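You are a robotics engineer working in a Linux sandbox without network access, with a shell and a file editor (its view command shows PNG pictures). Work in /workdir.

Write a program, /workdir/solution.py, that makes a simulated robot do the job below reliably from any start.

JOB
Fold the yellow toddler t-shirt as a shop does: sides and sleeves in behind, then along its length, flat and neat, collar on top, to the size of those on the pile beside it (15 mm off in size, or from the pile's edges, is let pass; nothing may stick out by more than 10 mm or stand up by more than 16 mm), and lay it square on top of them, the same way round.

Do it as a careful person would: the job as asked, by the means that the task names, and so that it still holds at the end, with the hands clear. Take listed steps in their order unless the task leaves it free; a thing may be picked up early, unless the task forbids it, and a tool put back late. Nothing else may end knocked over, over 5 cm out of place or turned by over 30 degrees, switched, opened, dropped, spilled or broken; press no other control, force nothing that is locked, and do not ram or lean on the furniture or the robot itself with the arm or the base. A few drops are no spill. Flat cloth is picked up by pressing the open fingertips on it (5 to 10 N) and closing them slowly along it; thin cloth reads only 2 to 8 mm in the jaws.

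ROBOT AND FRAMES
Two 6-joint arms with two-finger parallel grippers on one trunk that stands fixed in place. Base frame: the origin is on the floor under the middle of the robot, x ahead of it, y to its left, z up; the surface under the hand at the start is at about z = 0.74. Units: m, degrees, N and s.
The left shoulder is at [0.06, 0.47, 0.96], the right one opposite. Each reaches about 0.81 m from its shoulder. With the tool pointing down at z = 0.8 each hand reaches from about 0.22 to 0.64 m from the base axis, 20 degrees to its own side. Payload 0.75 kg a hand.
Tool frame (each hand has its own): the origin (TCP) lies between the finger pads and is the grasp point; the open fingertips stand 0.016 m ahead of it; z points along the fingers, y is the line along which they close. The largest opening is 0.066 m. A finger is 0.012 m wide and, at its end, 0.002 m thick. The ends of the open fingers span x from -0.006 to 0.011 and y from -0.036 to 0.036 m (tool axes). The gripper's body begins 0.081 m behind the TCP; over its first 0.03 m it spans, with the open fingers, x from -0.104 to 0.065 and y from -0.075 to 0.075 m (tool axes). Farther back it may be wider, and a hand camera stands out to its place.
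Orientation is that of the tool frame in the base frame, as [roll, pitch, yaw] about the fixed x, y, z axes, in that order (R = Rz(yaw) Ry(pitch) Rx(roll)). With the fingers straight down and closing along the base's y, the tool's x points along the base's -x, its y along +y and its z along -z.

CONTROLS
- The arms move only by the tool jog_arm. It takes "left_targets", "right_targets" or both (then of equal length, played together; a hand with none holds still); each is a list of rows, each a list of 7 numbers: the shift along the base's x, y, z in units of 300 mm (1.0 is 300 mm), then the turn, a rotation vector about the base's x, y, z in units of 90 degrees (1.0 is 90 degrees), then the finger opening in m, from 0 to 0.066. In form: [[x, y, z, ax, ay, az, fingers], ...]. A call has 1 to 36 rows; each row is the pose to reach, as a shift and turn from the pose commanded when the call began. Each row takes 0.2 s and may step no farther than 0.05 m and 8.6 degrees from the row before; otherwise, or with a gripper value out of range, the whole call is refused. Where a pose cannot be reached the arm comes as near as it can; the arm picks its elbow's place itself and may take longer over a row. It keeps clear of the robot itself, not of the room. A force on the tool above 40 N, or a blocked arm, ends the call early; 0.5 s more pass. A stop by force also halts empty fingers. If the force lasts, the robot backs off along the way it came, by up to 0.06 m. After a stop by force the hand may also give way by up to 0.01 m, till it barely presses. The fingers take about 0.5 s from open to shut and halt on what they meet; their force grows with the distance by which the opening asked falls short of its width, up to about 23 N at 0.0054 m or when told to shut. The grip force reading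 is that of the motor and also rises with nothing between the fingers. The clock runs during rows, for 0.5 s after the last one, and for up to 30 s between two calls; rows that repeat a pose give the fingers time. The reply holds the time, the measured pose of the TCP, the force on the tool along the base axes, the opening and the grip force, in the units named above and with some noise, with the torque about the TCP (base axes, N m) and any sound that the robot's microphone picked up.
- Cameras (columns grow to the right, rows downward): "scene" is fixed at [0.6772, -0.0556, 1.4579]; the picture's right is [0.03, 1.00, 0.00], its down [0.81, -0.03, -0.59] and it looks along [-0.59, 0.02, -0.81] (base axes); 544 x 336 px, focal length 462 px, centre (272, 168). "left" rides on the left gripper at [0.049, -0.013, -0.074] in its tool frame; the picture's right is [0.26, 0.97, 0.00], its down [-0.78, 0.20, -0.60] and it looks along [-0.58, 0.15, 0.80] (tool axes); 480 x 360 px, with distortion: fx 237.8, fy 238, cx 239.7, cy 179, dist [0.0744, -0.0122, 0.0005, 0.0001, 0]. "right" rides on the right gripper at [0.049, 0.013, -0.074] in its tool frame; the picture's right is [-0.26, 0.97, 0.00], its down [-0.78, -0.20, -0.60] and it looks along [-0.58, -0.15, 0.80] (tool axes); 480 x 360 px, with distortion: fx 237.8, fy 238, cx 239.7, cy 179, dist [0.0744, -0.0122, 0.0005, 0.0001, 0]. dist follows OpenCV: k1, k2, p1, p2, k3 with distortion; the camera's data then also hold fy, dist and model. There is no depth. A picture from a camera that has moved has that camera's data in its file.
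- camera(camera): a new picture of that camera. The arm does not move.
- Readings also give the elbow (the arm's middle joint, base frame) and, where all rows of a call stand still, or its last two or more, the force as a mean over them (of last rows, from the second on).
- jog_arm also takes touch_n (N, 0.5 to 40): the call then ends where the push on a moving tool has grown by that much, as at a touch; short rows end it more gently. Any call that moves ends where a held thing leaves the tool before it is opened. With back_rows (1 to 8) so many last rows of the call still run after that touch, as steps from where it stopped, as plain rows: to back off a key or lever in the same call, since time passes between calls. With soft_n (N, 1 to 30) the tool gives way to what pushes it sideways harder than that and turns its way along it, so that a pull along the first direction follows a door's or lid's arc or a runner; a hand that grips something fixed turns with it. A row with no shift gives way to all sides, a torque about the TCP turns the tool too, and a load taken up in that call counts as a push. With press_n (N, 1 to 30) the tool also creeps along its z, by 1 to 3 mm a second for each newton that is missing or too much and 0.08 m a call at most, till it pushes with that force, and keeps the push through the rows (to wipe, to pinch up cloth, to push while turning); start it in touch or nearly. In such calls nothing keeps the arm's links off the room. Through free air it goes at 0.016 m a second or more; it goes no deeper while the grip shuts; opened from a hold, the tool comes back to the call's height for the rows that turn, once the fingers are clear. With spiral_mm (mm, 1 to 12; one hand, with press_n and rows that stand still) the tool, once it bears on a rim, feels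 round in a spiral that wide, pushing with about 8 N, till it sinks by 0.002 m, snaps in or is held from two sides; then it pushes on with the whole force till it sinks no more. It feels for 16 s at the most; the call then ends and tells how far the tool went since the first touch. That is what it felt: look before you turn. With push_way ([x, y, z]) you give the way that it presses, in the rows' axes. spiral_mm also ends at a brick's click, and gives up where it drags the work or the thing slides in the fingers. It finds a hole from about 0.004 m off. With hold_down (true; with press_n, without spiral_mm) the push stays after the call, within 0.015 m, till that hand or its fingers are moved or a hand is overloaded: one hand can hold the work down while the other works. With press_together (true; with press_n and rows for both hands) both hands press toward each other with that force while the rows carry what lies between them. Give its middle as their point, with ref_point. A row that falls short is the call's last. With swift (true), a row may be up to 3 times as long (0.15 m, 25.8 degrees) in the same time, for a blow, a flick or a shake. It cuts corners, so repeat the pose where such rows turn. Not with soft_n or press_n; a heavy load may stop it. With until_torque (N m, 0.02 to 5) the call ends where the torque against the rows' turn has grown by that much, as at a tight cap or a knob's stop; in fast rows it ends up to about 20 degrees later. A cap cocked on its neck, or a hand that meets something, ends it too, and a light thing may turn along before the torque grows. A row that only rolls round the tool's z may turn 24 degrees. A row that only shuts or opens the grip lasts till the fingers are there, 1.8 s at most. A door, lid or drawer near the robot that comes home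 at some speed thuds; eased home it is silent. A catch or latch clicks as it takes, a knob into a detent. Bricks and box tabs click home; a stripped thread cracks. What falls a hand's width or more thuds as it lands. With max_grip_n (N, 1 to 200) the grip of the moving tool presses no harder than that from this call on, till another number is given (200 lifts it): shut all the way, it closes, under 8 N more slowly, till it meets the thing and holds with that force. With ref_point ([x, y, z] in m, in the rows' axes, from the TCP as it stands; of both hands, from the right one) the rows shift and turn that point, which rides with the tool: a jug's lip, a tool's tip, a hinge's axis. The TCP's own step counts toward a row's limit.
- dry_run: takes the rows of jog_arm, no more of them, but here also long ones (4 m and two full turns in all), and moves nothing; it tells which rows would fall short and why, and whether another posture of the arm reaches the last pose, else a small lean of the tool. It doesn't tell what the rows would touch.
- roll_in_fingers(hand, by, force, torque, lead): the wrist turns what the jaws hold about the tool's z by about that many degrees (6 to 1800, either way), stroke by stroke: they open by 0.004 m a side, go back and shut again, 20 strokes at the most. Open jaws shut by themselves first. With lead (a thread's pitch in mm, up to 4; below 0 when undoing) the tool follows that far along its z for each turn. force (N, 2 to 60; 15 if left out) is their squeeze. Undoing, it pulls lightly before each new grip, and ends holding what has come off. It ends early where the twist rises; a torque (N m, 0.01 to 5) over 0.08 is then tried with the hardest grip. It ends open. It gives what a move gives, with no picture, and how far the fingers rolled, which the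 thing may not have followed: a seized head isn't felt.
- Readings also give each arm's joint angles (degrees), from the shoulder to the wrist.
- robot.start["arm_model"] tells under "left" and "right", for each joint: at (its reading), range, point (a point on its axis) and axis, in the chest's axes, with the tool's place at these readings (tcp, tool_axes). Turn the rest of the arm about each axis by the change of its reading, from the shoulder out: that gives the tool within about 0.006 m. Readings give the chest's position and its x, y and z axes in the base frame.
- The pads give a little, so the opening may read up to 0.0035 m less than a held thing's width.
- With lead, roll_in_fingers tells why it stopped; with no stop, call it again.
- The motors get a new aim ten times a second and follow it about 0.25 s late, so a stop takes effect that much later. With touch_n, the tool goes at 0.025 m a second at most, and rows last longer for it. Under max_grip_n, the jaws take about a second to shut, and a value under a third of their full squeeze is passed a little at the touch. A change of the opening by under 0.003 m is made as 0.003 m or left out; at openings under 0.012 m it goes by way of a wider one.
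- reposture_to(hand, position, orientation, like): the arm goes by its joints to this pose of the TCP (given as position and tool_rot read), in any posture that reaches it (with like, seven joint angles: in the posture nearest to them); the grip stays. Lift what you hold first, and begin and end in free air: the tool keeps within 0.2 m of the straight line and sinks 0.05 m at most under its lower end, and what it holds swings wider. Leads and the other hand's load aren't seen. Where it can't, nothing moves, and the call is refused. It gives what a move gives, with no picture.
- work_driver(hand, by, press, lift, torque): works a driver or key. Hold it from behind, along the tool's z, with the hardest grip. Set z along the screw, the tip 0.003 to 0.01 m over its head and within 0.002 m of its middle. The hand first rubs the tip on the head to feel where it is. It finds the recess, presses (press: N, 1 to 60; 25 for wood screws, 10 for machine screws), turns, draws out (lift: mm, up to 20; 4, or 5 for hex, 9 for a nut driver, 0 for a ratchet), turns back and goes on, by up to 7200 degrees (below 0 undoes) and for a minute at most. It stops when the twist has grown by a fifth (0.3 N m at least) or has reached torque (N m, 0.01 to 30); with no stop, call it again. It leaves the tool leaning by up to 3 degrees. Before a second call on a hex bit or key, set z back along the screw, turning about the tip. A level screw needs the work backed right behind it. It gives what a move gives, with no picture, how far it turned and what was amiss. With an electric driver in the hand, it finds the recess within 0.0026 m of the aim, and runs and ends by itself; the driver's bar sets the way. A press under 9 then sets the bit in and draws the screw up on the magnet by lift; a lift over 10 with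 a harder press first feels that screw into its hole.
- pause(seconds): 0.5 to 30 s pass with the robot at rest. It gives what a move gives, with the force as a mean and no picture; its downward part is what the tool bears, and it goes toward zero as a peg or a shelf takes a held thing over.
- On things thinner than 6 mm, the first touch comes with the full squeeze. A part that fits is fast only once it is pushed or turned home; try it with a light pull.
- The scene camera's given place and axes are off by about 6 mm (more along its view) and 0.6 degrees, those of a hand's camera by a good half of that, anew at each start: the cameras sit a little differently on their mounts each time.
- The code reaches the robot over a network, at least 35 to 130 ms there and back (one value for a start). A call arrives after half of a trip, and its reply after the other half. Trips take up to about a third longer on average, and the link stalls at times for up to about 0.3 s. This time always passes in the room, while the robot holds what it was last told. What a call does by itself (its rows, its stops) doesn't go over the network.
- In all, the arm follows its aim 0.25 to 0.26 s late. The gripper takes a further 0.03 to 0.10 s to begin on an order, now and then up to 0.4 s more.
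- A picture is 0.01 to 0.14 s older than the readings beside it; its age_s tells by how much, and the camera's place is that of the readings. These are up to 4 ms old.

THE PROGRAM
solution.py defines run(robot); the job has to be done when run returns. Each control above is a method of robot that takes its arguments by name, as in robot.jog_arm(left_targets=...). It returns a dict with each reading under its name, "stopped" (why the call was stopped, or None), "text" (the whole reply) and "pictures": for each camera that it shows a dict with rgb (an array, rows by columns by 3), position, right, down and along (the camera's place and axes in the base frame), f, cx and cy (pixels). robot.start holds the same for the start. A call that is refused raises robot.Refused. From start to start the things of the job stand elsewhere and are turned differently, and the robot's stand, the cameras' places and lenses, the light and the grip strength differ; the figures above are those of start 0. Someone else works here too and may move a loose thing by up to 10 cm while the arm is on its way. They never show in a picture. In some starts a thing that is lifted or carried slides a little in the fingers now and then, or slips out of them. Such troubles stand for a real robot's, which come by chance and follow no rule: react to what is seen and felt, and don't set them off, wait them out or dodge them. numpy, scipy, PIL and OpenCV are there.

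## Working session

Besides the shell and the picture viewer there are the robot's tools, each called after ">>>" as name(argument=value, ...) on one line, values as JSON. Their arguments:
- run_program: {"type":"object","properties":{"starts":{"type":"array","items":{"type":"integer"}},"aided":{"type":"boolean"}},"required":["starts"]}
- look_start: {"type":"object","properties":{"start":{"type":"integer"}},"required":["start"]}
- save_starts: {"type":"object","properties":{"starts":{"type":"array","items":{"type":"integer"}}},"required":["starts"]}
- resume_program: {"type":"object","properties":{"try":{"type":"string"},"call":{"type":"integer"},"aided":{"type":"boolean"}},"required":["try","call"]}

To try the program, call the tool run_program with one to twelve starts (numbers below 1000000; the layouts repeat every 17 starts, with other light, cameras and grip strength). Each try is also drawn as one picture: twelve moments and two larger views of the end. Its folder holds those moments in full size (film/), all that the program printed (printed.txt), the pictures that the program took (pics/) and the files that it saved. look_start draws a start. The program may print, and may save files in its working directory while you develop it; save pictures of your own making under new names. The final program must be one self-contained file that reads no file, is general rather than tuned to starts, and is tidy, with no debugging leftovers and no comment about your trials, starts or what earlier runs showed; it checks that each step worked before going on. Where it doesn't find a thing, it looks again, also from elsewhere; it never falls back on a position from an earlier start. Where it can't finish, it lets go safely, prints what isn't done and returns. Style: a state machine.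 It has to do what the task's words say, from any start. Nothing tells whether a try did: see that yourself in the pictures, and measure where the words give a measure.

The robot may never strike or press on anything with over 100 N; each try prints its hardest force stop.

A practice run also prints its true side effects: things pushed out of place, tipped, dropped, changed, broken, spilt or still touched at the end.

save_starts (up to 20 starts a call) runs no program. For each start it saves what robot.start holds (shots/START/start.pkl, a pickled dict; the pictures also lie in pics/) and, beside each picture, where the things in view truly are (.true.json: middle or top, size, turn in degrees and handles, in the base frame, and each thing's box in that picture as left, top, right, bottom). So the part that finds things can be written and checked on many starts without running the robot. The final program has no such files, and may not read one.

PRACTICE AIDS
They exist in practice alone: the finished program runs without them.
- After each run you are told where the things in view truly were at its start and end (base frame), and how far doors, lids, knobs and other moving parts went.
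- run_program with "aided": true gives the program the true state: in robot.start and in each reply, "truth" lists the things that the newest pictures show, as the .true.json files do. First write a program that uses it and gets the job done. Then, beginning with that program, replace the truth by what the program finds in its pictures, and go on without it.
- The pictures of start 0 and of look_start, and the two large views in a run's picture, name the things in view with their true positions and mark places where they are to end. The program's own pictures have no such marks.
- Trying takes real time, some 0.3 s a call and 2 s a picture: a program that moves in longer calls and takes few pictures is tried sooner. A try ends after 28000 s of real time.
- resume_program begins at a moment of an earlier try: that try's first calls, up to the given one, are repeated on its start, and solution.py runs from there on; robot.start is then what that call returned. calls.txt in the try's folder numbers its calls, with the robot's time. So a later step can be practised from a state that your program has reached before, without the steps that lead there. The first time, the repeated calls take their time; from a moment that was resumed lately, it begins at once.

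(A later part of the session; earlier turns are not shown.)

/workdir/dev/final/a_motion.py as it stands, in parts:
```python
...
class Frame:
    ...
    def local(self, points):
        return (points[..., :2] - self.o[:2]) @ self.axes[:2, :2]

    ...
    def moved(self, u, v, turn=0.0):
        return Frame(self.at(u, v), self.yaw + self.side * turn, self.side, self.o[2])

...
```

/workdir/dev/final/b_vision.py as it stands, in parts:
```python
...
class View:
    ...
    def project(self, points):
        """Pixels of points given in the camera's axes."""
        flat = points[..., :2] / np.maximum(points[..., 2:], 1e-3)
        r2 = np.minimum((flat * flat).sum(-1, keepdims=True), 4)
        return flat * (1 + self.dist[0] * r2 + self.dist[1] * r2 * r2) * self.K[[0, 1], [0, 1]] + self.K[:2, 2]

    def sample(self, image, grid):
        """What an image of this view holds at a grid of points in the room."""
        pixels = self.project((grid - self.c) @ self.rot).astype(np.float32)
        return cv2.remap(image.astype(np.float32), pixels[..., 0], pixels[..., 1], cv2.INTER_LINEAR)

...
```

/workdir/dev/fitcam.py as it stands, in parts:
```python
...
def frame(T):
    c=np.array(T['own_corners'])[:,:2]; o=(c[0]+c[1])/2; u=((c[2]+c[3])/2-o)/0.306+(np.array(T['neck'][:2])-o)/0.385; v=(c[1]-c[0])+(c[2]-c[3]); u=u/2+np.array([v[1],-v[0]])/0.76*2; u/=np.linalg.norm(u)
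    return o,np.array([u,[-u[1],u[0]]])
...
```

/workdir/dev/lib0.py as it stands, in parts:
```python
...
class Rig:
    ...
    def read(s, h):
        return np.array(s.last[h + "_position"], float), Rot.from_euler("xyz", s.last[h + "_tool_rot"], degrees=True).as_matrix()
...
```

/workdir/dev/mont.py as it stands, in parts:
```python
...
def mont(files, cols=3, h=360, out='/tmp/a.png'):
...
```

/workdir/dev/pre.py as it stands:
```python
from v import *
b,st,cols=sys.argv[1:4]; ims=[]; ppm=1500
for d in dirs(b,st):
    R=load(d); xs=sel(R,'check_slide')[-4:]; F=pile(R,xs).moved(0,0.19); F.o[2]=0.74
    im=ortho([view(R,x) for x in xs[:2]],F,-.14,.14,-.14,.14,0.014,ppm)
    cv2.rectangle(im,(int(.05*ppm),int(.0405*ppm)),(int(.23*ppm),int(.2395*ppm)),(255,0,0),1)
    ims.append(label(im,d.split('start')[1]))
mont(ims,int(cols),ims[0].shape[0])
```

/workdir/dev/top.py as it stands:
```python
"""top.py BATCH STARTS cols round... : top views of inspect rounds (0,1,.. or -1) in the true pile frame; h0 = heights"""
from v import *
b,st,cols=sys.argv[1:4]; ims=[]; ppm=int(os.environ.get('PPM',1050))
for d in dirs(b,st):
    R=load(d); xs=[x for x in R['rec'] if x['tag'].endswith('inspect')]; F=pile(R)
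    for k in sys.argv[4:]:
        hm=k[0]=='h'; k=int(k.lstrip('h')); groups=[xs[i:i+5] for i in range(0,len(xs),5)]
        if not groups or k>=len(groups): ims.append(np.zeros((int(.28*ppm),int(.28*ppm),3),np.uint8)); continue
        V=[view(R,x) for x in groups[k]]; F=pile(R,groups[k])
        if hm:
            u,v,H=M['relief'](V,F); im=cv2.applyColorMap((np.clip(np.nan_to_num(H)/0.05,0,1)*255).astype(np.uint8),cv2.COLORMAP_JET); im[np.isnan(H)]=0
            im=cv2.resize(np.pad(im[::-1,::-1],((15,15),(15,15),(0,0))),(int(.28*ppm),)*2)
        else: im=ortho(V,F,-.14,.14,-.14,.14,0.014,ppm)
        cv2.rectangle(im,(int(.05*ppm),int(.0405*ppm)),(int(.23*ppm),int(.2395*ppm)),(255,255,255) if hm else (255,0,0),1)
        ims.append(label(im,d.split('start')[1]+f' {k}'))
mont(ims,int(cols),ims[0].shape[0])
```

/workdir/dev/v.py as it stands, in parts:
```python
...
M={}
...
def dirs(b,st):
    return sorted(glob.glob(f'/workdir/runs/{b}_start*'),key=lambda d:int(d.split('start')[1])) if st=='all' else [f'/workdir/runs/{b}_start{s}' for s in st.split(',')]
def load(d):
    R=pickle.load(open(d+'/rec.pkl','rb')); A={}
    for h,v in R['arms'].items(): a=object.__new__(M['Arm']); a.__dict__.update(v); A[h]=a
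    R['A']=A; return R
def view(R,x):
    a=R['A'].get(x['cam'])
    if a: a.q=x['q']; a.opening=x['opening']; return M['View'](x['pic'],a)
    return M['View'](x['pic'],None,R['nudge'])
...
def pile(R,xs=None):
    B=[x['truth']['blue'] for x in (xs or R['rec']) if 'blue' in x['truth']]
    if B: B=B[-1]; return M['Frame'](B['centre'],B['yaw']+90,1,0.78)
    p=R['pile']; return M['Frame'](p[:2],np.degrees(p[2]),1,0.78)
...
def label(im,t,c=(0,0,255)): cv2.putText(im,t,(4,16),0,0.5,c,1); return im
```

View /tmp/b.png

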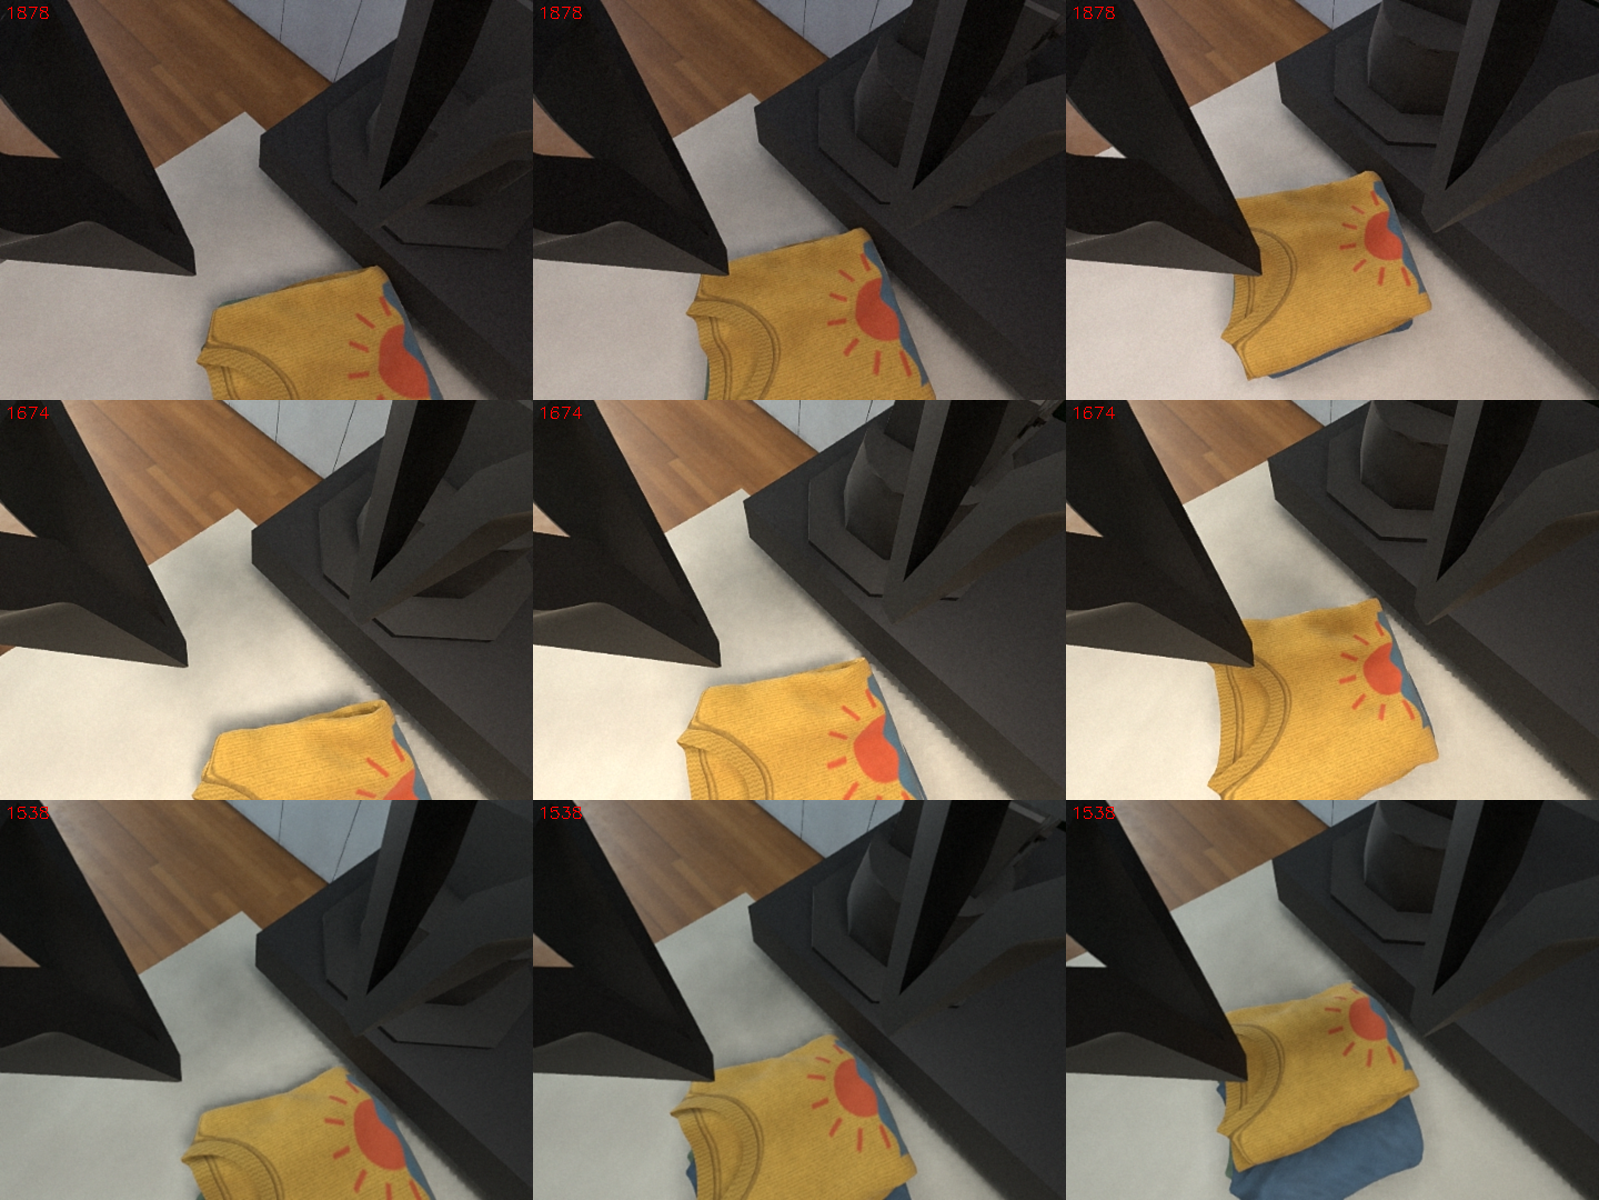

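```bash
cd /workdir/dev; cat > stand.py <<'E'
from v import *
# the far corner of the stand: triangulate its top-front edge and lower edge by sweeping x,z hypotheses
for d in ['/workdir/runs/019_start1878','/workdir/runs/018_start1674','/workdir/runs/017_start1538']:
    R=load(d); xs=[x for x in R['rec'] if x['tag'] in('check_slide','measure_pile','check_side','locate.find_shirt','survey.find_shirt')]
    rows=[]
    for x in xs:
        v=view(R,x)
        # walk along x on the table plane at several y, find table->dark transition
        for y in np.arange(-0.5,0.3,0.05):
            X=np.arange(0.10,0.26,0.0005); G=M['level_grid'](X,np.array([y]),0.74)
            px=v.project((G-v.c)@v.rot)[:,0]
            if (px<3).any() or (px[:,0]>476).any() or (px[:,1]>356).any(): continue
            t=v.sample(v.rgb.min(2),G)[:,0]
            if t[-40:].min()<0.45 or t[:40].max()>0.3: continue
            k=np.argmax(t>0.36); rows.append((v.c[0],v.c[2],X[k],y))
    rows=np.array(rows)
    if not len(rows): continue
    slope=(rows[:,2]-rows[:,0])/(rows[:,1]-0.74)
    o=np.argsort(slope)
    print(d); print(np.c_[slope,rows[:,2],rows[:,3]][o][::max(1,len(o)//14)].round(3))
E
python3 stand.py; python3 - <<'E'
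import pickle
s=pickle.load(open(sorted(__import__('glob').glob('/workdir/shots/*/start.pkl'))[0],'rb')); print(s.keys()); print(s['text'][:1500])
E
```

```text
/workdir/runs/019_start1878
[[-0.899  0.163 -0.05 ]
 [-0.882  0.163 -0.05 ]
 [-0.871  0.168 -0.25 ]
 [-0.854  0.172 -0.15 ]
 [-0.774  0.162 -0.5  ]
 [-0.77   0.165 -0.1  ]
 [-0.758  0.164 -0.2  ]
 [-0.756  0.164 -0.1  ]
 [-0.712  0.165 -0.25 ]
 [-0.623  0.162 -0.5  ]
 [-0.614  0.165 -0.25 ]
 [-0.604  0.167 -0.25 ]
 [-0.589  0.168 -0.2  ]
 [-0.509  0.162 -0.5  ]
 [-0.485  0.163 -0.5  ]]
/workdir/runs/018_start1674
[[-0.857  0.168 -0.1  ]
 [-0.852  0.169 -0.15 ]
 [-0.851  0.17  -0.05 ]
 [-0.752  0.165 -0.5  ]
 [-0.744  0.167 -0.2  ]
 [-0.744  0.167 -0.1  ]
 [-0.741  0.168 -0.15 ]
 [-0.715  0.165 -0.5  ]
 [-0.704  0.168 -0.15 ]
 [-0.702  0.169 -0.2  ]
 [-0.701  0.169 -0.25 ]
 [-0.683  0.187 -0.25 ]
 [-0.611  0.163 -0.5  ]
 [-0.597  0.168 -0.25 ]
 [-0.596  0.165 -0.5  ]
 [-0.594  0.169 -0.2  ]
 [-0.587  0.168 -0.25 ]
 [-0.582  0.169 -0.2  ]
 [-0.498  0.163 -0.5  ]
 [-0.485  0.163 -0.5  ]
 [-0.46   0.176 -0.4  ]
 [-0.442  0.177 -0.4  ]]
/workdir/runs/017_start1538
[[-0.853  0.17  -0.1  ]
 [-0.853  0.169 -0.1  ]
 [-0.85   0.17  -0.05 ]
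 [-0.799  0.187 -0.25 ]
 [-0.76   0.162 -0.5  ]
 [-0.737  0.17  -0.15 ]
 [-0.737  0.17  -0.2  ]
 [-0.731  0.17  -0.1  ]
 [-0.706  0.166 -0.5  ]
 [-0.695  0.169 -0.2  ]
 [-0.625  0.16  -0.5  ]
 [-0.602  0.163 -0.5  ]
 [-0.597  0.169 -0.2  ]
 [-0.585  0.17  -0.25 ]
 [-0.579  0.171 -0.25 ]
 [-0.527  0.238 -0.25 ]
 [-0.503  0.162 -0.5  ]
 [-0.494  0.161 -0.5  ]
 [-0.487  0.162 -0.5  ]]
dict_keys(['stopped', 'text', 'clock', 'left_position', 'left_tool_rot', 'left_ft_force', 'left_torque', 'left_opening', 'left_finger_force', 'left_joint angles', 'left_elbow', 'right_position', 'right_tool_rot', 'right_ft_force', 'right_torque', 'right_opening', 'right_finger_force', 'right_joint angles', 'right_elbow', 'chest position', 'chest axes', 'pictures', 'arm_model'])
clock: 0.0
left_position: [0.3324, 0.1201, 1.0347]
left_tool_rot: [179.0, -0.8, 179.8]
left_ft_force: [-0.3, 0.1, 0.5]
left_torque: [0.01, 0.02, -0.02]
left_opening: 0.0659
left_finger_force: 0.1
left_joint angles: [52.1, 17.8, 0.0, 71.0, 0.1, 92.6, 51.8]
left_elbow: [0.151, 0.3533, 1.2281]
right_position: [0.3599, -0.2115, 0.9996]
right_tool_rot: [-179.2, -0.9, -179.8]
right_ft_force: [-0.1, -0.3, 0.4]
right_torque: [0.03, -0.03, -0.05]
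right_opening: 0.0659
right_finger_force: 0.1
right_joint angles: [40.8, 8.7, 0.0, 90.6, 0.0, 82.0, 40.5]
right_elbow: [0.1388, -0.4021, 1.2481]
chest position: [-0.0001, 0.0, 0.9601]
chest axes: [[1.0, 0.0, 0.0], [0.0, 1.0, 0.0], [0.0, 0.0, 1.0]]
```

```bash
cd /workdir/runs; for d in 018_start1674 017_start1538 019_start1878; do echo $d; grep -E 'RESULT|TRUE' $d/log.txt | cut -c1-200; done; python3 - <<'E'
import pickle
R=pickle.load(open('/workdir/runs/019_start1878/rec.pkl','rb')); t=R['rec'][-1]['truth']
for k in t: print(k,t[k])
E
```

```text
018_start1674
    RESULT seen neck [90, 17] -3 0.028 sides [[100, 112], [79, 82]] fold [83, 99] level 22 bump 27 ['the shirt is not square on the pile', 'the shirt is not flat']
    TRUE top 55 c [-7, 12, 14] box [[-88, 94, -1], [-79, -71, 35], [77, -68, 8], [91, 98, 5]] neck [87, 12, 12] own [[89, 71, 7], [80, -24, 11], [17, 53, 11], [21, -15, 6]] pile [ 0.298 -0.39 ] -28.0 
    RESULT seen neck [87, 13] -3 0.028 sides [[100, 112], [76, 82]] fold [90, 99] level 19 bump 45 ['the shirt is not square on the pile', 'the shirt is not flat']
    TRUE top 31 c [-8, 11, 11] box [[-91, 94, 3], [-94, -74, 14], [78, -71, 7], [92, 97, 4]] neck [86, 11, 12] own [[92, 70, 9], [78, -26, 10], [17, 53, 11], [21, -15, 6]] pile [ 0.298 -0.39 ] -28.0 m
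    RESULT seen neck [88, 29] -3 0.025 sides [[119, 131], [50, 56]] fold [83, 99] level 22 bump 10 ['the shirt is not square on the pile']
    TRUE top 34 c [-1, -10, 12] box [[-77, 79, 8], [-93, -83, 11], [65, -110, 17], [106, 69, 5]] neck [92, -28, 15] own [[106, 43, 10], [88, -56, 11], [32, 24, 11], [28, -37, 6]] pile [ 0.312 -0.348] 
017_start1538
    RESULT held lean 31.499999999999996 end -65 edge 83 moved -1 o 0.0049
    TRUE top 64 c [-12, 1, 17] box [[-101, 65, 6], [-72, -76, 48], [79, -76, 4], [80, 86, 8]] neck [82, 10, 9] own [[82, 49, 11], [73, -3, 10], [3, 43, 14], [9, -44, 11]] pile [ 0.298 -0.39 ] -28.0 mi
    RESULT seen neck [85, 14] 0 0.029 sides [[78, 88], [84, 80]] fold [100, 87] level 24 bump 16 ["the shirt's size is off", 'the shirt is not flat']
    TRUE top 46 c [-12, -2, 15] box [[-101, 65, 7], [-84, -85, 36], [83, -74, 11], [80, 86, 8]] neck [83, 8, 11] own [[82, 49, 11], [74, -5, 11], [3, 43, 13], [9, -49, 13]] pile [ 0.298 -0.39 ] -28.0 
    RESULT seen neck [83, 11] 3 0.028 sides [[78, 89], [85, 83]] fold [99, 86] level 22 bump 10 []
    TRUE top 35 c [-13, -3, 13] box [[-101, 66, 5], [-88, -90, 22], [84, -75, 11], [80, 86, 9]] neck [82, 6, 11] own [[84, 49, 11], [75, -8, 12], [3, 40, 14], [9, -53, 11]] pile [ 0.298 -0.39 ] -28.0 
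    RESULT seen neck [87, -7] 6 0.024 sides [[67, 78], [78, 73]] fold [98, 66] level 21 bump 12 ["the shirt's size is off", 'the shirt is not square on the pile']
    TRUE top 34 c [-15, -55, 5] box [[-104, 16, 12], [-90, -131, -27], [75, -131, -15], [80, 29, 2]] neck [78, -58, 8] own [[82, -6, 10], [77, -82, 17], [4, -12, 13], [7, -97, -2]] pile [ 0.319 -0.355
    RESULT seen neck [88, -7] 6 0.025 sides [[67, 78], [78, 73]] fold [98, 66] level 21 bump 8 ["the shirt's size is off", 'the shirt is not square on the pile']
    TRUE top 30 c [-15, -55, 5] box [[-103, 17, 13], [-91, -130, -26], [75, -132, -15], [80, 30, 2]] neck [80, -57, 9] own [[82, -7, 10], [77, -82, 16], [6, -13, 13], [6, -98, -2]] pile [ 0.319 -0.355
019_start1878
    RESULT held lean 31.499999999999996 end -67 edge 62 moved -4 o 0.0037
    TRUE top 67 c [-9, 37, 15] box [[-90, 108, -1], [-78, -35, 54], [72, -46, 8], [87, 118, 5]] neck [88, 40, 15] own [[87, 68, 10], [76, 20, 16], [15, 85, 14], [14, -6, 13]] pile [ 0.298 -0.39 ] -28.
    RESULT seen neck [91, 11] 0.029 sides [[81, 92], [83, 81]] fold [99, 83] shift [7, 2] turn 5.3 bump 13 ['the shirt is not square on the pile']
    TRUE top 36 c [-9, -2, 14] box [[-95, 72, 19], [-90, -86, 25], [79, -81, 28], [78, 88, 19]] neck [89, 3, 11] own [[86, 34, 10], [77, -17, 13], [12, 45, 13], [17, -45, 13]] pile [ 0.298 -0.39 ] -28
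    RESULT patted
    TRUE top 30 c [-11, -3, 12] box [[-99, 70, 7], [-92, -89, 17], [78, -80, 29], [72, 87, 17]] neck [86, 3, 9] own [[86, 33, 10], [76, -17, 12], [11, 45, 13], [16, -46, 11]] pile [ 0.298 -0.39 ] -28.
    RESULT seen neck [85, 4] 0.018 sides [[80, 84], [84, 85]] fold [99, 85] shift [3, -1] turn 3.6 bump 8 []
    TRUE top 31 c [-11, -6, 12] box [[-99, 70, 9], [-92, -89, 17], [79, -84, 25], [79, 78, 11]] neck [82, -6, 5] own [[86, 33, 9], [74, -21, 14], [12, 40, 14], [16, -48, 11]] pile [ 0.298 -0.39 ] -28.
    RESULT seen neck [84, 2] 0.019 sides [[80, 84], [84, 85]] fold [99, 88] shift [2, -1] turn 2.8 bump 8 []
    TRUE top 30 c [-11, -6, 12] box [[-99, 70, 8], [-93, -88, 17], [75, -85, 27], [79, 78, 11]] neck [82, -7, 6] own [[86, 33, 9], [74, -21, 15], [12, 40, 14], [16, -48, 11]] pile [ 0.298 -0.39 ] -28.
yellow {'name': 'yellow toddler t-shirt', 'centre': [0.285, -0.39, 0.792], 'corners': [[0.243, -0.282, 0.788], [0.175, -0.424, 0.797], [0.324, -0.5, 0.807], [0.404, -0.358, 0.791]], 'top_z': 0.81, 'own_corners': [[0.39, -0.401, 0.789], [0.354, -0.443, 0.795], [0.327, -0.36, 0.794], [0.29, -0.44, 0.791]], 'lies_open': 0.27, 'neck': [0.367, -0.435, 0.786]}
blue {'name': 'folded blue t-shirt', 'centre': [0.298, -0.39, 0.77], 'size': [0.18, 0.199, 0.02], 'yaw': -118.0, 'tilt': 0, 'foot_top_z': [0.76, 0.781]}
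green {'name': 'folded green t-shirt', 'centre': [0.295, -0.398, 0.75], 'size': [0.18, 0.199, 0.02], 'yaw': -121.0, 'tilt': 0, 'foot_top_z': [0.737, 0.762]}
```

```bash
cd /workdir/dev; cat > repile.py <<'E'
from v import *
ims=[]
for spec in sys.argv[1:]:
  b,st=spec.split(':')
  for d in dirs(b,st):
    R=load(d); log=open(d+'/log.txt').read()
    xs=[x for x in R['rec'] if x['tag'].endswith('inspect')]
    if not xs: continue
    m=re.findall(r'PILE near size (\[.*?\]) \d+ err (\[.*?\]) (\S+)',log)[-1]; size=np.array(eval(m[0]))/1000; err=np.array(eval(m[1]))/1000
    k=[i for i,y in enumerate(R['rec']) if y is xs[0]][0]
    c=[i for i,y in enumerate(R['rec']) if y['tag']=='check_slide'][-1]
    P0=pile(R,R['rec'][:c+1]).moved(*err,float(m[2]))
    out=[]
    for g in range(0,len(xs),5):
        V=[view(R,x) for x in xs[g:g+5]]; T=pile(R,xs[g:g+5]).moved(*err)
        e=M['near'](M['blue_edges'](V,0.78),P0.o,0.18)
        fit,good=M['fit_outline'](e,lambda:M['pile_outline'](*size),P0.pose,[0.004,0.004,0.02])
        out.append(f"{np.round(1000*T.local(P0.o)).astype(int)}->{np.round(1000*T.local(fit[:2])).astype(int)} {np.degrees(fit[2])-T.yaw:.1f} n{len(good)}/{len(e)}")
        if g==5 or len(xs)==5:
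            im=np.zeros((280,280,3),np.uint8)
            cv2.polylines(im,[np.round(140-1000*M['pile_outline'](*size)[:,::-1]).astype(np.int32)],True,(90,90,90))
            for p in T.local(e): cv2.circle(im,(int(140-1000*p[1]),int(140-1000*p[0])),1,(0,255,255),-1)
            ims.append(label(im,d[-4:]))
    print(d[-4:],' | '.join(out[:4]))
mont(ims,6,280)
E
python3 repile.py 019:all
```

```text
1836 [0 0]->[-6  1] 0.6 n84/116 | [-5  0]->[ 0 -2] 0.1 n219/326 | [-5  0]->[-22   0] 0.4 n160/236
1859 [0 0]->[2 0] 0.1 n48/50 | [0 0]->[0 0] -0.1 n0/0 | [0 0]->[0 0] -0.1 n0/0
1878 [0 0]->[-10   0] -0.4 n24/31 | [0 0]->[0 0] -0.3 n0/13 | [0 0]->[-1  3] -0.1 n27/29
1898 [-1 21]->[-1  0] -1.1 n682/884 | [-1 21]->[-1  0] -1.1 n617/830 | [-2 21]->[-2  1] -1.2 n392/612 | [-2 21]->[-2  1] -1.4 n369/591
1918 [0 0]->[-6  0] 0.0 n163/204 | [0 1]->[-11   1] -0.5 n178/194 | [0 1]->[-12   1] -0.1 n69/79
1928 [0 0]->[-2  1] 0.5 n104/132 | [-1  0]->[-13   0] 0.5 n170/191 | [-1  0]->[-14   1] 0.7 n88/102
1942 [0 1]->[-11   1] 0.9 n130/156 | [0 1]->[-18   2] 0.4 n148/170 | [0 1]->[-16   1] 0.0 n145/167 | [0 1]->[-15   0] -0.4 n158/189
1960 [0 3]->[-1  1] -0.7 n179/228 | [0 3]->[0 1] -1.2 n157/192 | [0 3]->[-12   2] -1.1 n133/163 | [0 3]->[-12   2] -1.2 n140/200
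1982 [0 0]->[-2  0] -0.7 n63/139 | [0 0]->[0 0] -0.8 n0/0 | [0 0]->[0 0] -0.8 n0/0 | [0 0]->[0 0] -0.8 n0/0
2002 [0 0]->[0 0] 0.4 n82/203 | [0 0]->[-1  0] -0.0 n140/273 | [-1  0]->[-21   0] -0.2 n139/225 | [-1  0]->[-16   0] -0.0 n141/204
2022 [-1  3]->[0 1] -1.1 n238/297 | [-1  3]->[0 1] -1.0 n266/428 | [-1  3]->[1 3] -0.6 n43/176
2026 [0 0]->[-5 -1] -1.0 n120/186 | [0 0]->[-10   3] -1.8 n206/268 | [0 0]->[0 0] -0.9 n32/193 | [-1  0]->[-20  -2] -1.8 n163/200
```

View /tmp/a.png

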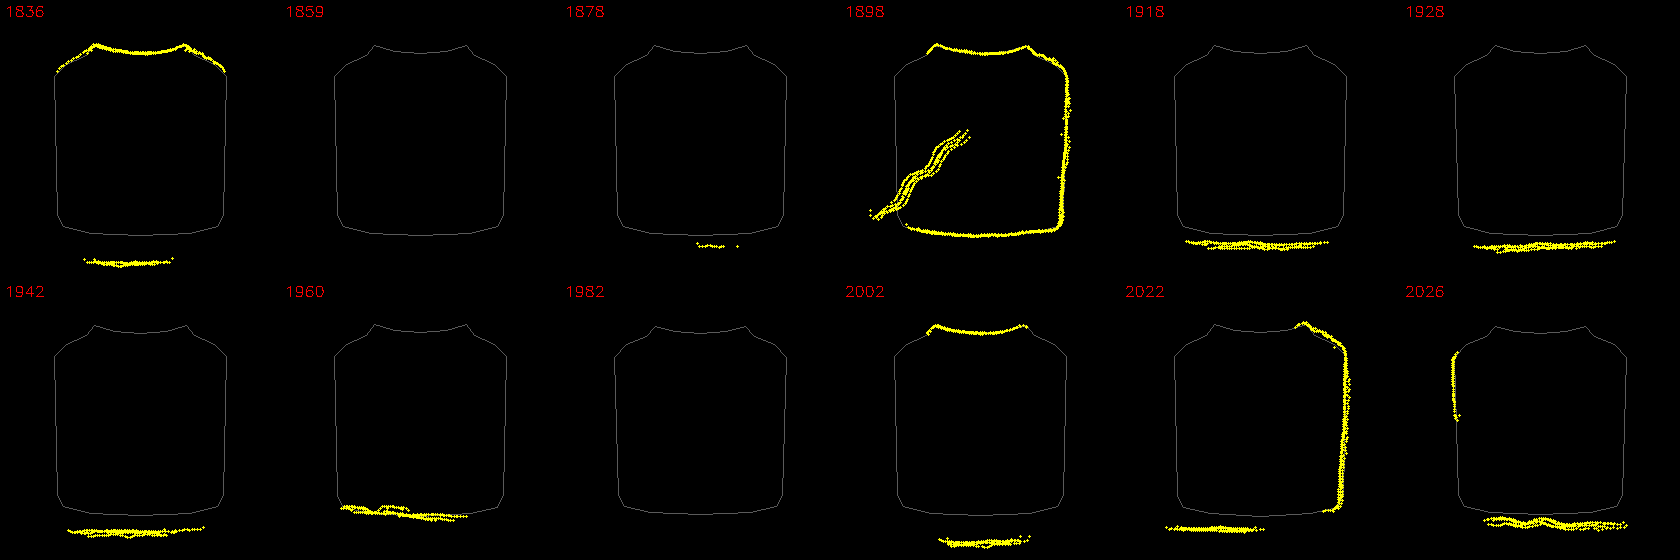

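```bash
cd /workdir/dev; sed -i "s|e=M\['near'\](M\['blue_edges'\](V,0.78),P0.o,0.18)|e=M['near'](M['blue_edges'](V,0.78),P0.o,0.18); e=e[(e[:,2:]@P0.U[:2]>-0.3)\&(P0.local(e)[:,0]>-0.07)]|" repile.py; python3 repile.py 019:all 018:all 2>&1 | cut -c1-200
cat > collar2.py <<'E'
from v import *
import math
def find_collar(views, frame, z, mode):
    cell, half = 0.001, 75
    us, vs = np.arange(-0.06, 0.2, cell), np.arange(-0.14, 0.14, cell)
    G=M['level_grid'](us, vs, z) @ frame.axes.T + frame.o
    seen = [(view.seams(G)[0], view.sample(~view.hand, G)) for view in views]
    front, back = np.linspace(-0.055, 0.055, 50), np.linspace(-0.036, 0.036, 20)
    seams = [np.c_[-0.059 + 11.5 * front ** 2 + 500 * front ** 4, front], np.c_[-0.016 + 2.5 * back ** 2, back]]
    found = []
    dark, cover = sum(s[0] for s in seen), sum(s[1] for s in seen)
    im=(dark/np.maximum(cover,1)).astype(np.float32)
    for turn in range(-15, 16, 3):
        sc=[]
        for seam in seams:
            stamp = np.zeros((2 * half + 1,) * 2, np.float32)
            cv2.polylines(stamp, [np.round((seam @ M['plane'](math.radians(turn)).T / cell + half)[:, ::-1] * 8).astype(np.int32)], False, 1, 1, shift=3)
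            stamp = M['blur'](stamp / stamp.sum(), 1.5)
            sc.append(cv2.matchTemplate(im, stamp, cv2.TM_CCORR))
        s = 0.67*sc[0]+0.33*sc[1] if mode==0 else np.sqrt(np.maximum(sc[0],0)*np.maximum(sc[1],0)) if mode==1 else np.minimum(sc[0],sc[1])
        _, score, _, (j, i) = cv2.minMaxLoc(s)
        s2=s.copy(); s2[max(i-12,0):i+13,max(j-25,0):j+26]=-1
        found.append((score, us[i + half], vs[j + half], turn, s2.max()))
    return max(found)
for spec in sys.argv[1:]:
  b,st=spec.split(':')
  for d in dirs(b,st):
    R=load(d); xs=[x for x in R['rec'] if x['tag'].endswith('inspect')]
    for g in range(0,len(xs),5):
        V=[view(R,x) for x in xs[g:g+5]]; T=pile(R,xs[g:g+5]); n=T.local(np.array(xs[g+4]['truth']['yellow']['neck']))
        print(d[-4:],g//5,np.round(1000*n).astype(int),' | '.join('%.3f/%.3f %3d %3d'%(r[0],r[4],1000*(r[1]-n[0]),1000*(r[2]-n[1])) for r in (find_collar(V,T,0.013,m) for m in (0,1,2))))
E
python3 collar2.py 019:all
```

```text
1836 [0 0]->[0 0] -0.1 n0/0 | [-5  0]->[ 0 -2] 0.0 n219/225 | [-5  0]->[0 0] -0.3 n55/57
1859 [0 0]->[2 0] 0.1 n47/48 | [0 0]->[0 0] -0.1 n0/0 | [0 0]->[0 0] -0.1 n0/0
1878 [0 0]->[0 0] -0.3 n0/0 | [0 0]->[0 0] -0.3 n0/0 | [0 0]->[-1  3] -0.1 n27/27
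1898 [-1 21]->[0 0] -1.2 n422/455 | [-1 21]->[0 0] -1.4 n363/388 | [-2 21]->[-1  1] -1.4 n267/279 | [-2 21]->[-1  2] -1.6 n246/262
1918 [0 0]->[1 0] -0.3 n57/58 | [0 1]->[0 1] -0.2 n0/0 | [0 1]->[0 1] -0.2 n0/0
1928 [0 0]->[0 0] 0.0 n0/0 | [-1  0]->[-1  0] 0.0 n0/0 | [-1  0]->[-1  0] 0.0 n0/0
1942 [0 1]->[2 0] 0.4 n42/42 | [0 1]->[0 1] 0.1 n0/0 | [0 1]->[0 1] 0.1 n0/0 | [0 1]->[0 1] 0.1 n0/0
1960 [0 3]->[2 1] -0.7 n61/61 | [0 3]->[0 3] -0.3 n0/0 | [0 3]->[0 3] -0.3 n0/0 | [0 3]->[-1  2] -0.4 n24/25
1982 [0 0]->[0 0] -0.8 n0/0 | [0 0]->[0 0] -0.8 n0/0 | [0 0]->[0 0] -0.8 n0/0 | [0 0]->[0 0] -0.8 n0/0
2002 [0 0]->[0 0] 0.4 n82/86 | [0 0]->[-1  0] -0.0 n140/141 | [-1  0]->[-1  0] 0.3 n32/33 | [-1  0]->[-1  0] 0.4 n0/0
2022 [-1  3]->[5 1] -1.1 n233/235 | [-1  3]->[4 1] -0.9 n259/267 | [-1  3]->[1 3] -0.6 n43/44
2026 [0 0]->[0 0] -0.8 n0/0 | [0 0]->[-1  2] -0.5 n52/52 | [0 0]->[0 0] -0.9 n32/34 | [-1  0]->[-1  0] -0.8 n0/0
1632 [0 0]->[0 0] 0.0 n0/0 | [0 0]->[1 0] -0.1 n47/50 | [  0 -20]->[ 0 -3] -2.6 n38/61
1655 [0 1]->[0 1] 0.0 n0/0 | [0 1]->[0 1] 0.0 n0/0 | [ -5 -25]->[ -5 -25] -2.0 n0/0
1674 [0 0]->[0 0] -0.4 n0/0 | [0 0]->[0 0] -0.4 n0/0 | [  2 -44]->[  2 -44] -7.4 n0/0
1694 [0 0]->[0 0] -0.2 n0/0 | [0 0]->[ 2 -1] -0.4 n40/42 | [-1  0]->[-1  2] -0.7 n42/76
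1714 [0 0]->[0 1] 1.0 n86/87 | [0 0]->[0 1] 1.4 n115/119 | [-3 36]->[-3 36] 5.8 n0/102
1720 [0 0]->[0 0] -1.0 n0/0 | [0 0]->[0 0] -1.0 n0/0 | [-1  0]->[-1  1] -0.3 n103/106
1735 [0 0]->[0 1] 0.2 n93/94 | [0 0]->[0 0] -0.8 n0/0 | [ 0 -4]->[ 0 -4] -2.8 n0/0
1758 [0 0]->[0 0] -0.3 n87/91 | [0 0]->[-1  1] -0.5 n134/140 | [-2 -4]->[-2 -4] 0.9 n0/0
1777 [0 0]->[0 0] 0.1 n0/0 | [0 0]->[0 0] 0.1 n0/0 | [-1  7]->[3 0] -0.7 n219/224
1800 [0 0]->[0 0] -0.4 n0/0 | [0 0]->[0 0] -0.4 n0/0 | [ 1 18]->[3 1] 0.7 n86/86
1804 [0 0]->[0 0] 0.1 n0/0 | [0 0]->[2 0] -0.0 n23/24 | [-1  0]->[1 0] 0.1 n110/110
1831 [0 0]->[0 0] -0.5 n0/0 | [0 0]->[0 0] -0.5 n0/0 | [0 0]->[0 0] -0.5 n0/0
1836 0 [90 10] 0.032/0.007   1  -1 | 0.031/0.007   1  -1 | 0.029/0.007   0  -1
1836 1 [68  3] 0.024/0.011   1   1 | 0.024/0.008   1   1 | 0.023/0.004   1  -3
1836 2 [77  5] 0.029/0.011   2  -1 | 0.029/0.005   2  -1 | 0.028/0.004   2  -1
1859 0 [88 10] 0.029/0.007   4   9 | 0.030/0.006   4   9 | 0.028/0.005   4   9
1859 1 [82  1] 0.029/0.010   3   4 | 0.030/0.007   3   4 | 0.027/0.005   2   3
1859 2 [82 -1] 0.033/0.010   3   5 | 0.033/0.010   3   5 | 0.032/0.006   3   5
1878 0 [89  3] 0.029/0.006   1   2 | 0.029/0.005   1   2 | 0.028/0.004   1   2
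1878 1 [82 -6] 0.018/0.009   1  -1 | 0.018/0.004   1   0 | 0.017/0.004   1  -1
1878 2 [82 -7] 0.020/0.009   0   0 | 0.020/0.005   0   0 | 0.018/0.004   0   0
1898 0 [ 96 189] 0.012/0.011  -2 -198 | 0.011/0.010 -15 -184 | 0.010/0.006 -17 -214
1898 1 [ 96 187] 0.017/0.015 -19 -215 | 0.017/0.015 -19 -215 | 0.015/0.008 -18 -215
1898 2 [ 84 154] 0.025/0.016 -37 -198 | 0.026/0.017 -37 -198 | 0.024/0.009 -36 -198
1898 3 [ 86 144] 0.023/0.014 -40 -195 | 0.023/0.013 -40 -195 | 0.023/0.009 -40 -195
1898 4 [ 74 134] 0.021/0.016 -40 -181 | 0.021/0.014 -40 -181 | 0.020/0.008 -39 -181
1898 5 [ 67 130] 0.020/0.016 -38 -178 | 0.021/0.016 -38 -178 | 0.019/0.011 -37 -178
1918 0 [94 11] 0.030/0.007   4   2 | 0.030/0.004   4   2 | 0.030/0.003   4   2
1918 1 [88  5] 0.025/0.006   4   0 | 0.026/0.005   4   0 | 0.025/0.004   4   0
1918 2 [78 -4] 0.020/0.009   1  -3 | 0.018/0.009   2  -2 | 0.018/0.007   2  -1
1928 0 [95  6] 0.032/0.007   3   0 | 0.030/0.005   2   0 | 0.029/0.002   2   0
1928 1 [89  3] 0.030/0.005   1  -1 | 0.029/0.006   1   0 | 0.029/0.004   1   0
1928 2 [81 -3] 0.029/0.011   1  -2 | 0.030/0.006   1  -1 | 0.029/0.004   1  -2
1942 0 [85 11] 0.025/0.006   9   1 | 0.026/0.003   9   1 | 0.023/0.002  10   2
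1942 1 [81  1] 0.026/0.005   8   2 | 0.027/0.005   8   2 | 0.026/0.004   8   2
1942 2 [81 -1] 0.026/0.005   8   0 | 0.027/0.004   8   0 | 0.025/0.003   8   0
1942 3 [83 -2] 0.026/0.005   8  -1 | 0.027/0.004   8  -1 | 0.025/0.004   9   0
1960 0 [94 15] 0.022/0.007   8   2 | 0.023/0.005   7   1 | 0.022/0.003   8   1
1960 1 [97  5] 0.024/0.006   6   0 | 0.024/0.005   6   0 | 0.023/0.005   6  -1
1960 2 [80 -2] 0.018/0.011   5  -3 | 0.019/0.010   6  -1 | 0.017/0.007   5  -2
1960 3 [76  2] 0.017/0.009   6   5 | 0.017/0.010   7   4 | 0.016/0.008   7   5
1960 4 [61  5] 0.018/0.010   1   6 | 0.016/0.009   2   5 | 0.015/0.006   2   6
1960 5 [77 10] 0.021/0.008   4   2 | 0.021/0.008   5   2 | 0.021/0.006   4   2
1960 6 [79  9] 0.023/0.010   3   3 | 0.023/0.009   4   2 | 0.022/0.006   3   2
1960 7 [80  8] 0.022/0.009   4   3 | 0.022/0.009   4   3 | 0.021/0.005   4   3
1960 8 [80  7] 0.022/0.010   4   4 | 0.022/0.009   5   3 | 0.021/0.005   5   3
1982 0 [103   7] 0.026/0.005   5   0 | 0.026/0.005   5   0 | 0.026/0.003   5   0
1982 1 [96 -2] 0.020/0.007   4  -2 | 0.021/0.007   4  -2 | 0.019/0.004   4  -4
1982 2 [80 -5] 0.022/0.008   3  -4 | 0.023/0.006   3  -3 | 0.022/0.006   3  -4
1982 3 [80 -4] 0.022/0.009   3   0 | 0.022/0.006   3  -1 | 0.022/0.007   3   0
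2002 0 [77 11] 0.032/0.010   2   8 | 0.033/0.006   2   8 | 0.031/0.004   3   8
2002 1 [72  0] 0.027/0.012   2   4 | 0.027/0.005   3   5 | 0.026/0.006   2   5
2002 2 [78 -5] 0.027/0.013   4   5 | 0.028/0.006   4   6 | 0.026/0.004   4   5
2002 3 [79 -4] 0.026/0.013   4   5 | 0.027/0.006   4   6 | 0.025/0.005   4   5
2002 4 [70  0] 0.026/0.012   2   8 | 0.027/0.008   2   8 | 0.025/0.004   1   8
2002 5 [81 -1] 0.029/0.012   4   7 | 0.030/0.005   3   7 | 0.028/0.004   4   7
2022 0 [88 26] 0.033/0.008   4   7 | 0.031/0.007   4   7 | 0.028/0.006   3   6
2022 1 [83 22] 0.028/0.010   2   6 | 0.027/0.007   3   7 | 0.026/0.005   3   6
2022 2 [79  3] 0.029/0.009   2   7 | 0.028/0.008   2   6 | 0.027/0.005   3   6
2026 0 [95 -6] 0.034/0.006   3  -3 | 0.034/0.004   3  -3 | 0.033/0.002   3  -3
2026 1 [ 92 -10] 0.020/0.009   2   1 | 0.021/0.007   2   0 | 0.019/0.005   1   2
2026 2 [78 -6] 0.024/0.010   0   1 | 0.023/0.009   0   0 | 0.023/0.005   0   1
2026 3 [81 -5] 0.027/0.011   1   0 | 0.027/0.006   1   0 | 0.026/0.004   1   0
```

```bash
cd /workdir/runs; grep -h 'RESULT held' 017_*/log.txt 018_*/log.txt | grep -o 'moved [^ ]*' | sort | uniq -c; python3 - <<'E'
import glob,re
for d in sorted(glob.glob('019_*')):
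    t=open(d+'/log.txt').read()
    T=re.findall(r'RESULT (\w+).*\n.*?top (\S+) c (\[.*?\]) box (\[\[.*?\]\]) neck (\[.*?\])',t)
    print(d[9:],' '.join(f"{k[:4]}:top{top} c{eval(c)[:2]} n{eval(n)[:2]} |" for k,top,c,b,n in T[:5]))
    print('     ',[l.strip()[:70] for l in t.split('\n') if 'DRAG' in l][1:3])
E
grep -c PINCH 01[789]_*/log.txt | awk -F: '{print $2}' | sort | uniq -c; grep -h '^==' 019_*/log.txt | sort | uniq -c
```

```text
      2 moved -1
      1 moved -2
      3 moved 1
      2 moved 2
      3 moved 3
1836 held:top77 c[-8, 28] n[89, 31] | seen:top50 c[-7, 4] n[90, 10] | patt:top33 c[-28, 4] n[69, 8] | seen:top34 c[-29, 2] n[68, 3] | seen:top35 c[-20, 2] n[77, 5] |
      ['DRAG want [13, -2] 0.8 got [13, -1, 0] [13, -1, 0] F [ 1.9  1.1 15.2] ']
1859 held:top74 c[-5, 31] n[87, 29] | seen:top41 c[-7, 9] n[88, 10] | patt:top30 c[-10, 8] n[84, 8] | seen:top30 c[-10, 2] n[82, 1] | seen:top30 c[-11, 2] n[82, -1] |
      []
1878 held:top67 c[-9, 37] n[88, 40] | seen:top36 c[-9, -2] n[89, 3] | patt:top30 c[-11, -3] n[86, 3] | seen:top31 c[-11, -6] n[82, -6] | seen:top30 c[-11, -6] n[82, -7] |
      ['DRAG want [-3, 6] -5.4 got [-2, 4, 0] [-2, 4, 0] F [ 0.5 -1.6 18.2] [ ']
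1898 held:top38 c[15, 86] n[90, 193] | seen:top35 c[16, 80] n[96, 189] | patt:top32 c[16, 82] n[94, 190] | seen:top32 c[16, 80] n[96, 187] | seen:top31 c[-3, 68] n[84, 154] |
      ['DRAG want [-34, -2] 0.5 got [-37, 0, 0] [-35, -1, 0] F [ 1.3 -0.4 18.1', 'DRAG want [-3, -10] -6.3 got [-2, -2, 0] [-4, -10, 0] F [ 0.3 -0.1 19.']
1918 held:top71 c[-4, 27] n[93, 27] | seen:top42 c[-4, 9] n[94, 11] | patt:top29 c[-8, 12] n[90, 14] | seen:top29 c[-8, 4] n[88, 5] | seen:top31 c[-11, 2] n[78, -4] |
      ['DRAG want [-9, -7] 1.0 got [-12, -4, 1] [-11, -5, 0] F [-0.2 -0.4 15.4']
1928 held:top76 c[-4, 29] n[92, 28] | seen:top43 c[-4, 4] n[95, 6] | patt:top31 c[-10, 8] n[88, 11] | seen:top32 c[-10, 2] n[89, 3] | seen:top33 c[-13, 1] n[81, -3] |
      ['DRAG want [-11, -4] -3.3 got [-11, -4, 0] [-11, -4, 0] F [-0.9  0.  20']
1942 held:top75 c[-11, 45] n[81, 44] | seen:top38 c[-11, 15] n[85, 11] | patt:top29 c[-16, 14] n[81, 11] | seen:top28 c[-16, 6] n[81, 1] | seen:top28 c[-15, 5] n[81, -1] |
      ['DRAG want [5, -8] -1.6 got [4, -2, 0] [6, -6, 0] F [-0.3 -0.4 13.9] [-', 'DRAG want [5, -7] -1.4 got [3, -1, 0] [6, -4, 0] F [ 0.4 -0.3 15.8] [-']
1960 held:top69 c[-1, 41] n[89, 39] | seen:top47 c[0, 17] n[94, 15] | patt:top32 c[0, 19] n[96, 18] | seen:top31 c[0, 10] n[97, 5] | seen:top35 c[-13, 4] n[80, -2] |
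      ['DRAG want [-21, -7] 5.0 got [-23, -6, 1] [-23, -6, 1] F [-1.1  0.2 18.', 'DRAG want [-1, -2] 11.1 got [-4, 0, 0] [-3, -1, 0] F [ 0.2 -0.3 17.6] ']
1982 held:top67 c[7, 29] n[101, 32] | seen:top39 c[6, 4] n[103, 7] | patt:top33 c[3, 1] n[97, 5] | seen:top32 c[3, -4] n[96, -2] | seen:top34 c[-8, -4] n[80, -5] |
      ['DRAG want [-17, 12] -1.4 got [-19, 5, 0] [-19, 7, 0] F [-0.1 -0.3 21.1', 'DRAG want [1, 9] -0.4 got [1, 2, 0] [3, 6, 0] F [-0.4  0.3 20.4] [-6. ']
2002 held:top79 c[-21, 24] n[75, 33] | seen:top64 c[-22, 1] n[77, 11] | patt:top30 c[-27, 1] n[72, 11] | seen:top28 c[-28, -7] n[72, 0] | seen:top31 c[-20, -4] n[78, -5] |
      ['DRAG want [10, 10] -4.8 got [10, 5, 0] [12, 8, 0] F [-0.4  0.1 26.7] [', 'DRAG want [8, 6] 1.5 got [9, 3, 0] [9, 4, 0] F [-0.8  0.7 22.5] [-11.7']
2022 held:top66 c[-8, 48] n[86, 47] | seen:top39 c[-10, 29] n[88, 26] | patt:top27 c[-15, 32] n[84, 29] | seen:top27 c[-14, 29] n[83, 22] | seen:top34 c[-20, 10] n[79, 3] |
      ['DRAG want [-9, -25] 2.4 got [-9, -16, 1] [-10, -23, 1] F [-1.4 -0.8 22']
2026 held:top77 c[-6, 30] n[92, 27] | seen:top45 c[-6, -7] n[95, -6] | patt:top32 c[-8, -8] n[92, -6] | seen:top32 c[-8, -10] n[92, -10] | seen:top34 c[-21, -1] n[78, -6] |
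      ['DRAG want [-18, 7] -2.8 got [-20, 3, 1] [-21, 6, 1] F [ 0.   0.3 17.9]', 'DRAG want [7, 6] -0.2 got [8, 3, 0] [9, 4, 0] F [-0.3  2.1 22.3] [-12.']
      1 5
     31 6
      2 7
      2 9
     12 == check_pack
     24 == check_side
     18 == check_slide
     24 == fold_hem
     12 == fold_length
     24 == fold_sleeve
     51 == inspect
     17 == locate
     12 == measure_pile
     16 == pat
     12 == seek_pile
     16 == slide
     12 == smooth_top
     23 == square
     29 == stage
     12 == survey
     14 == take_pack
     12 == turn_over
```

```bash
cd /workdir/dev; python3 pre.py 019 all 4; cp /tmp/a.png /tmp/b.png;  PPM=1400 python3 top.py 019 all 4 -1
```

```text
(no output)
```

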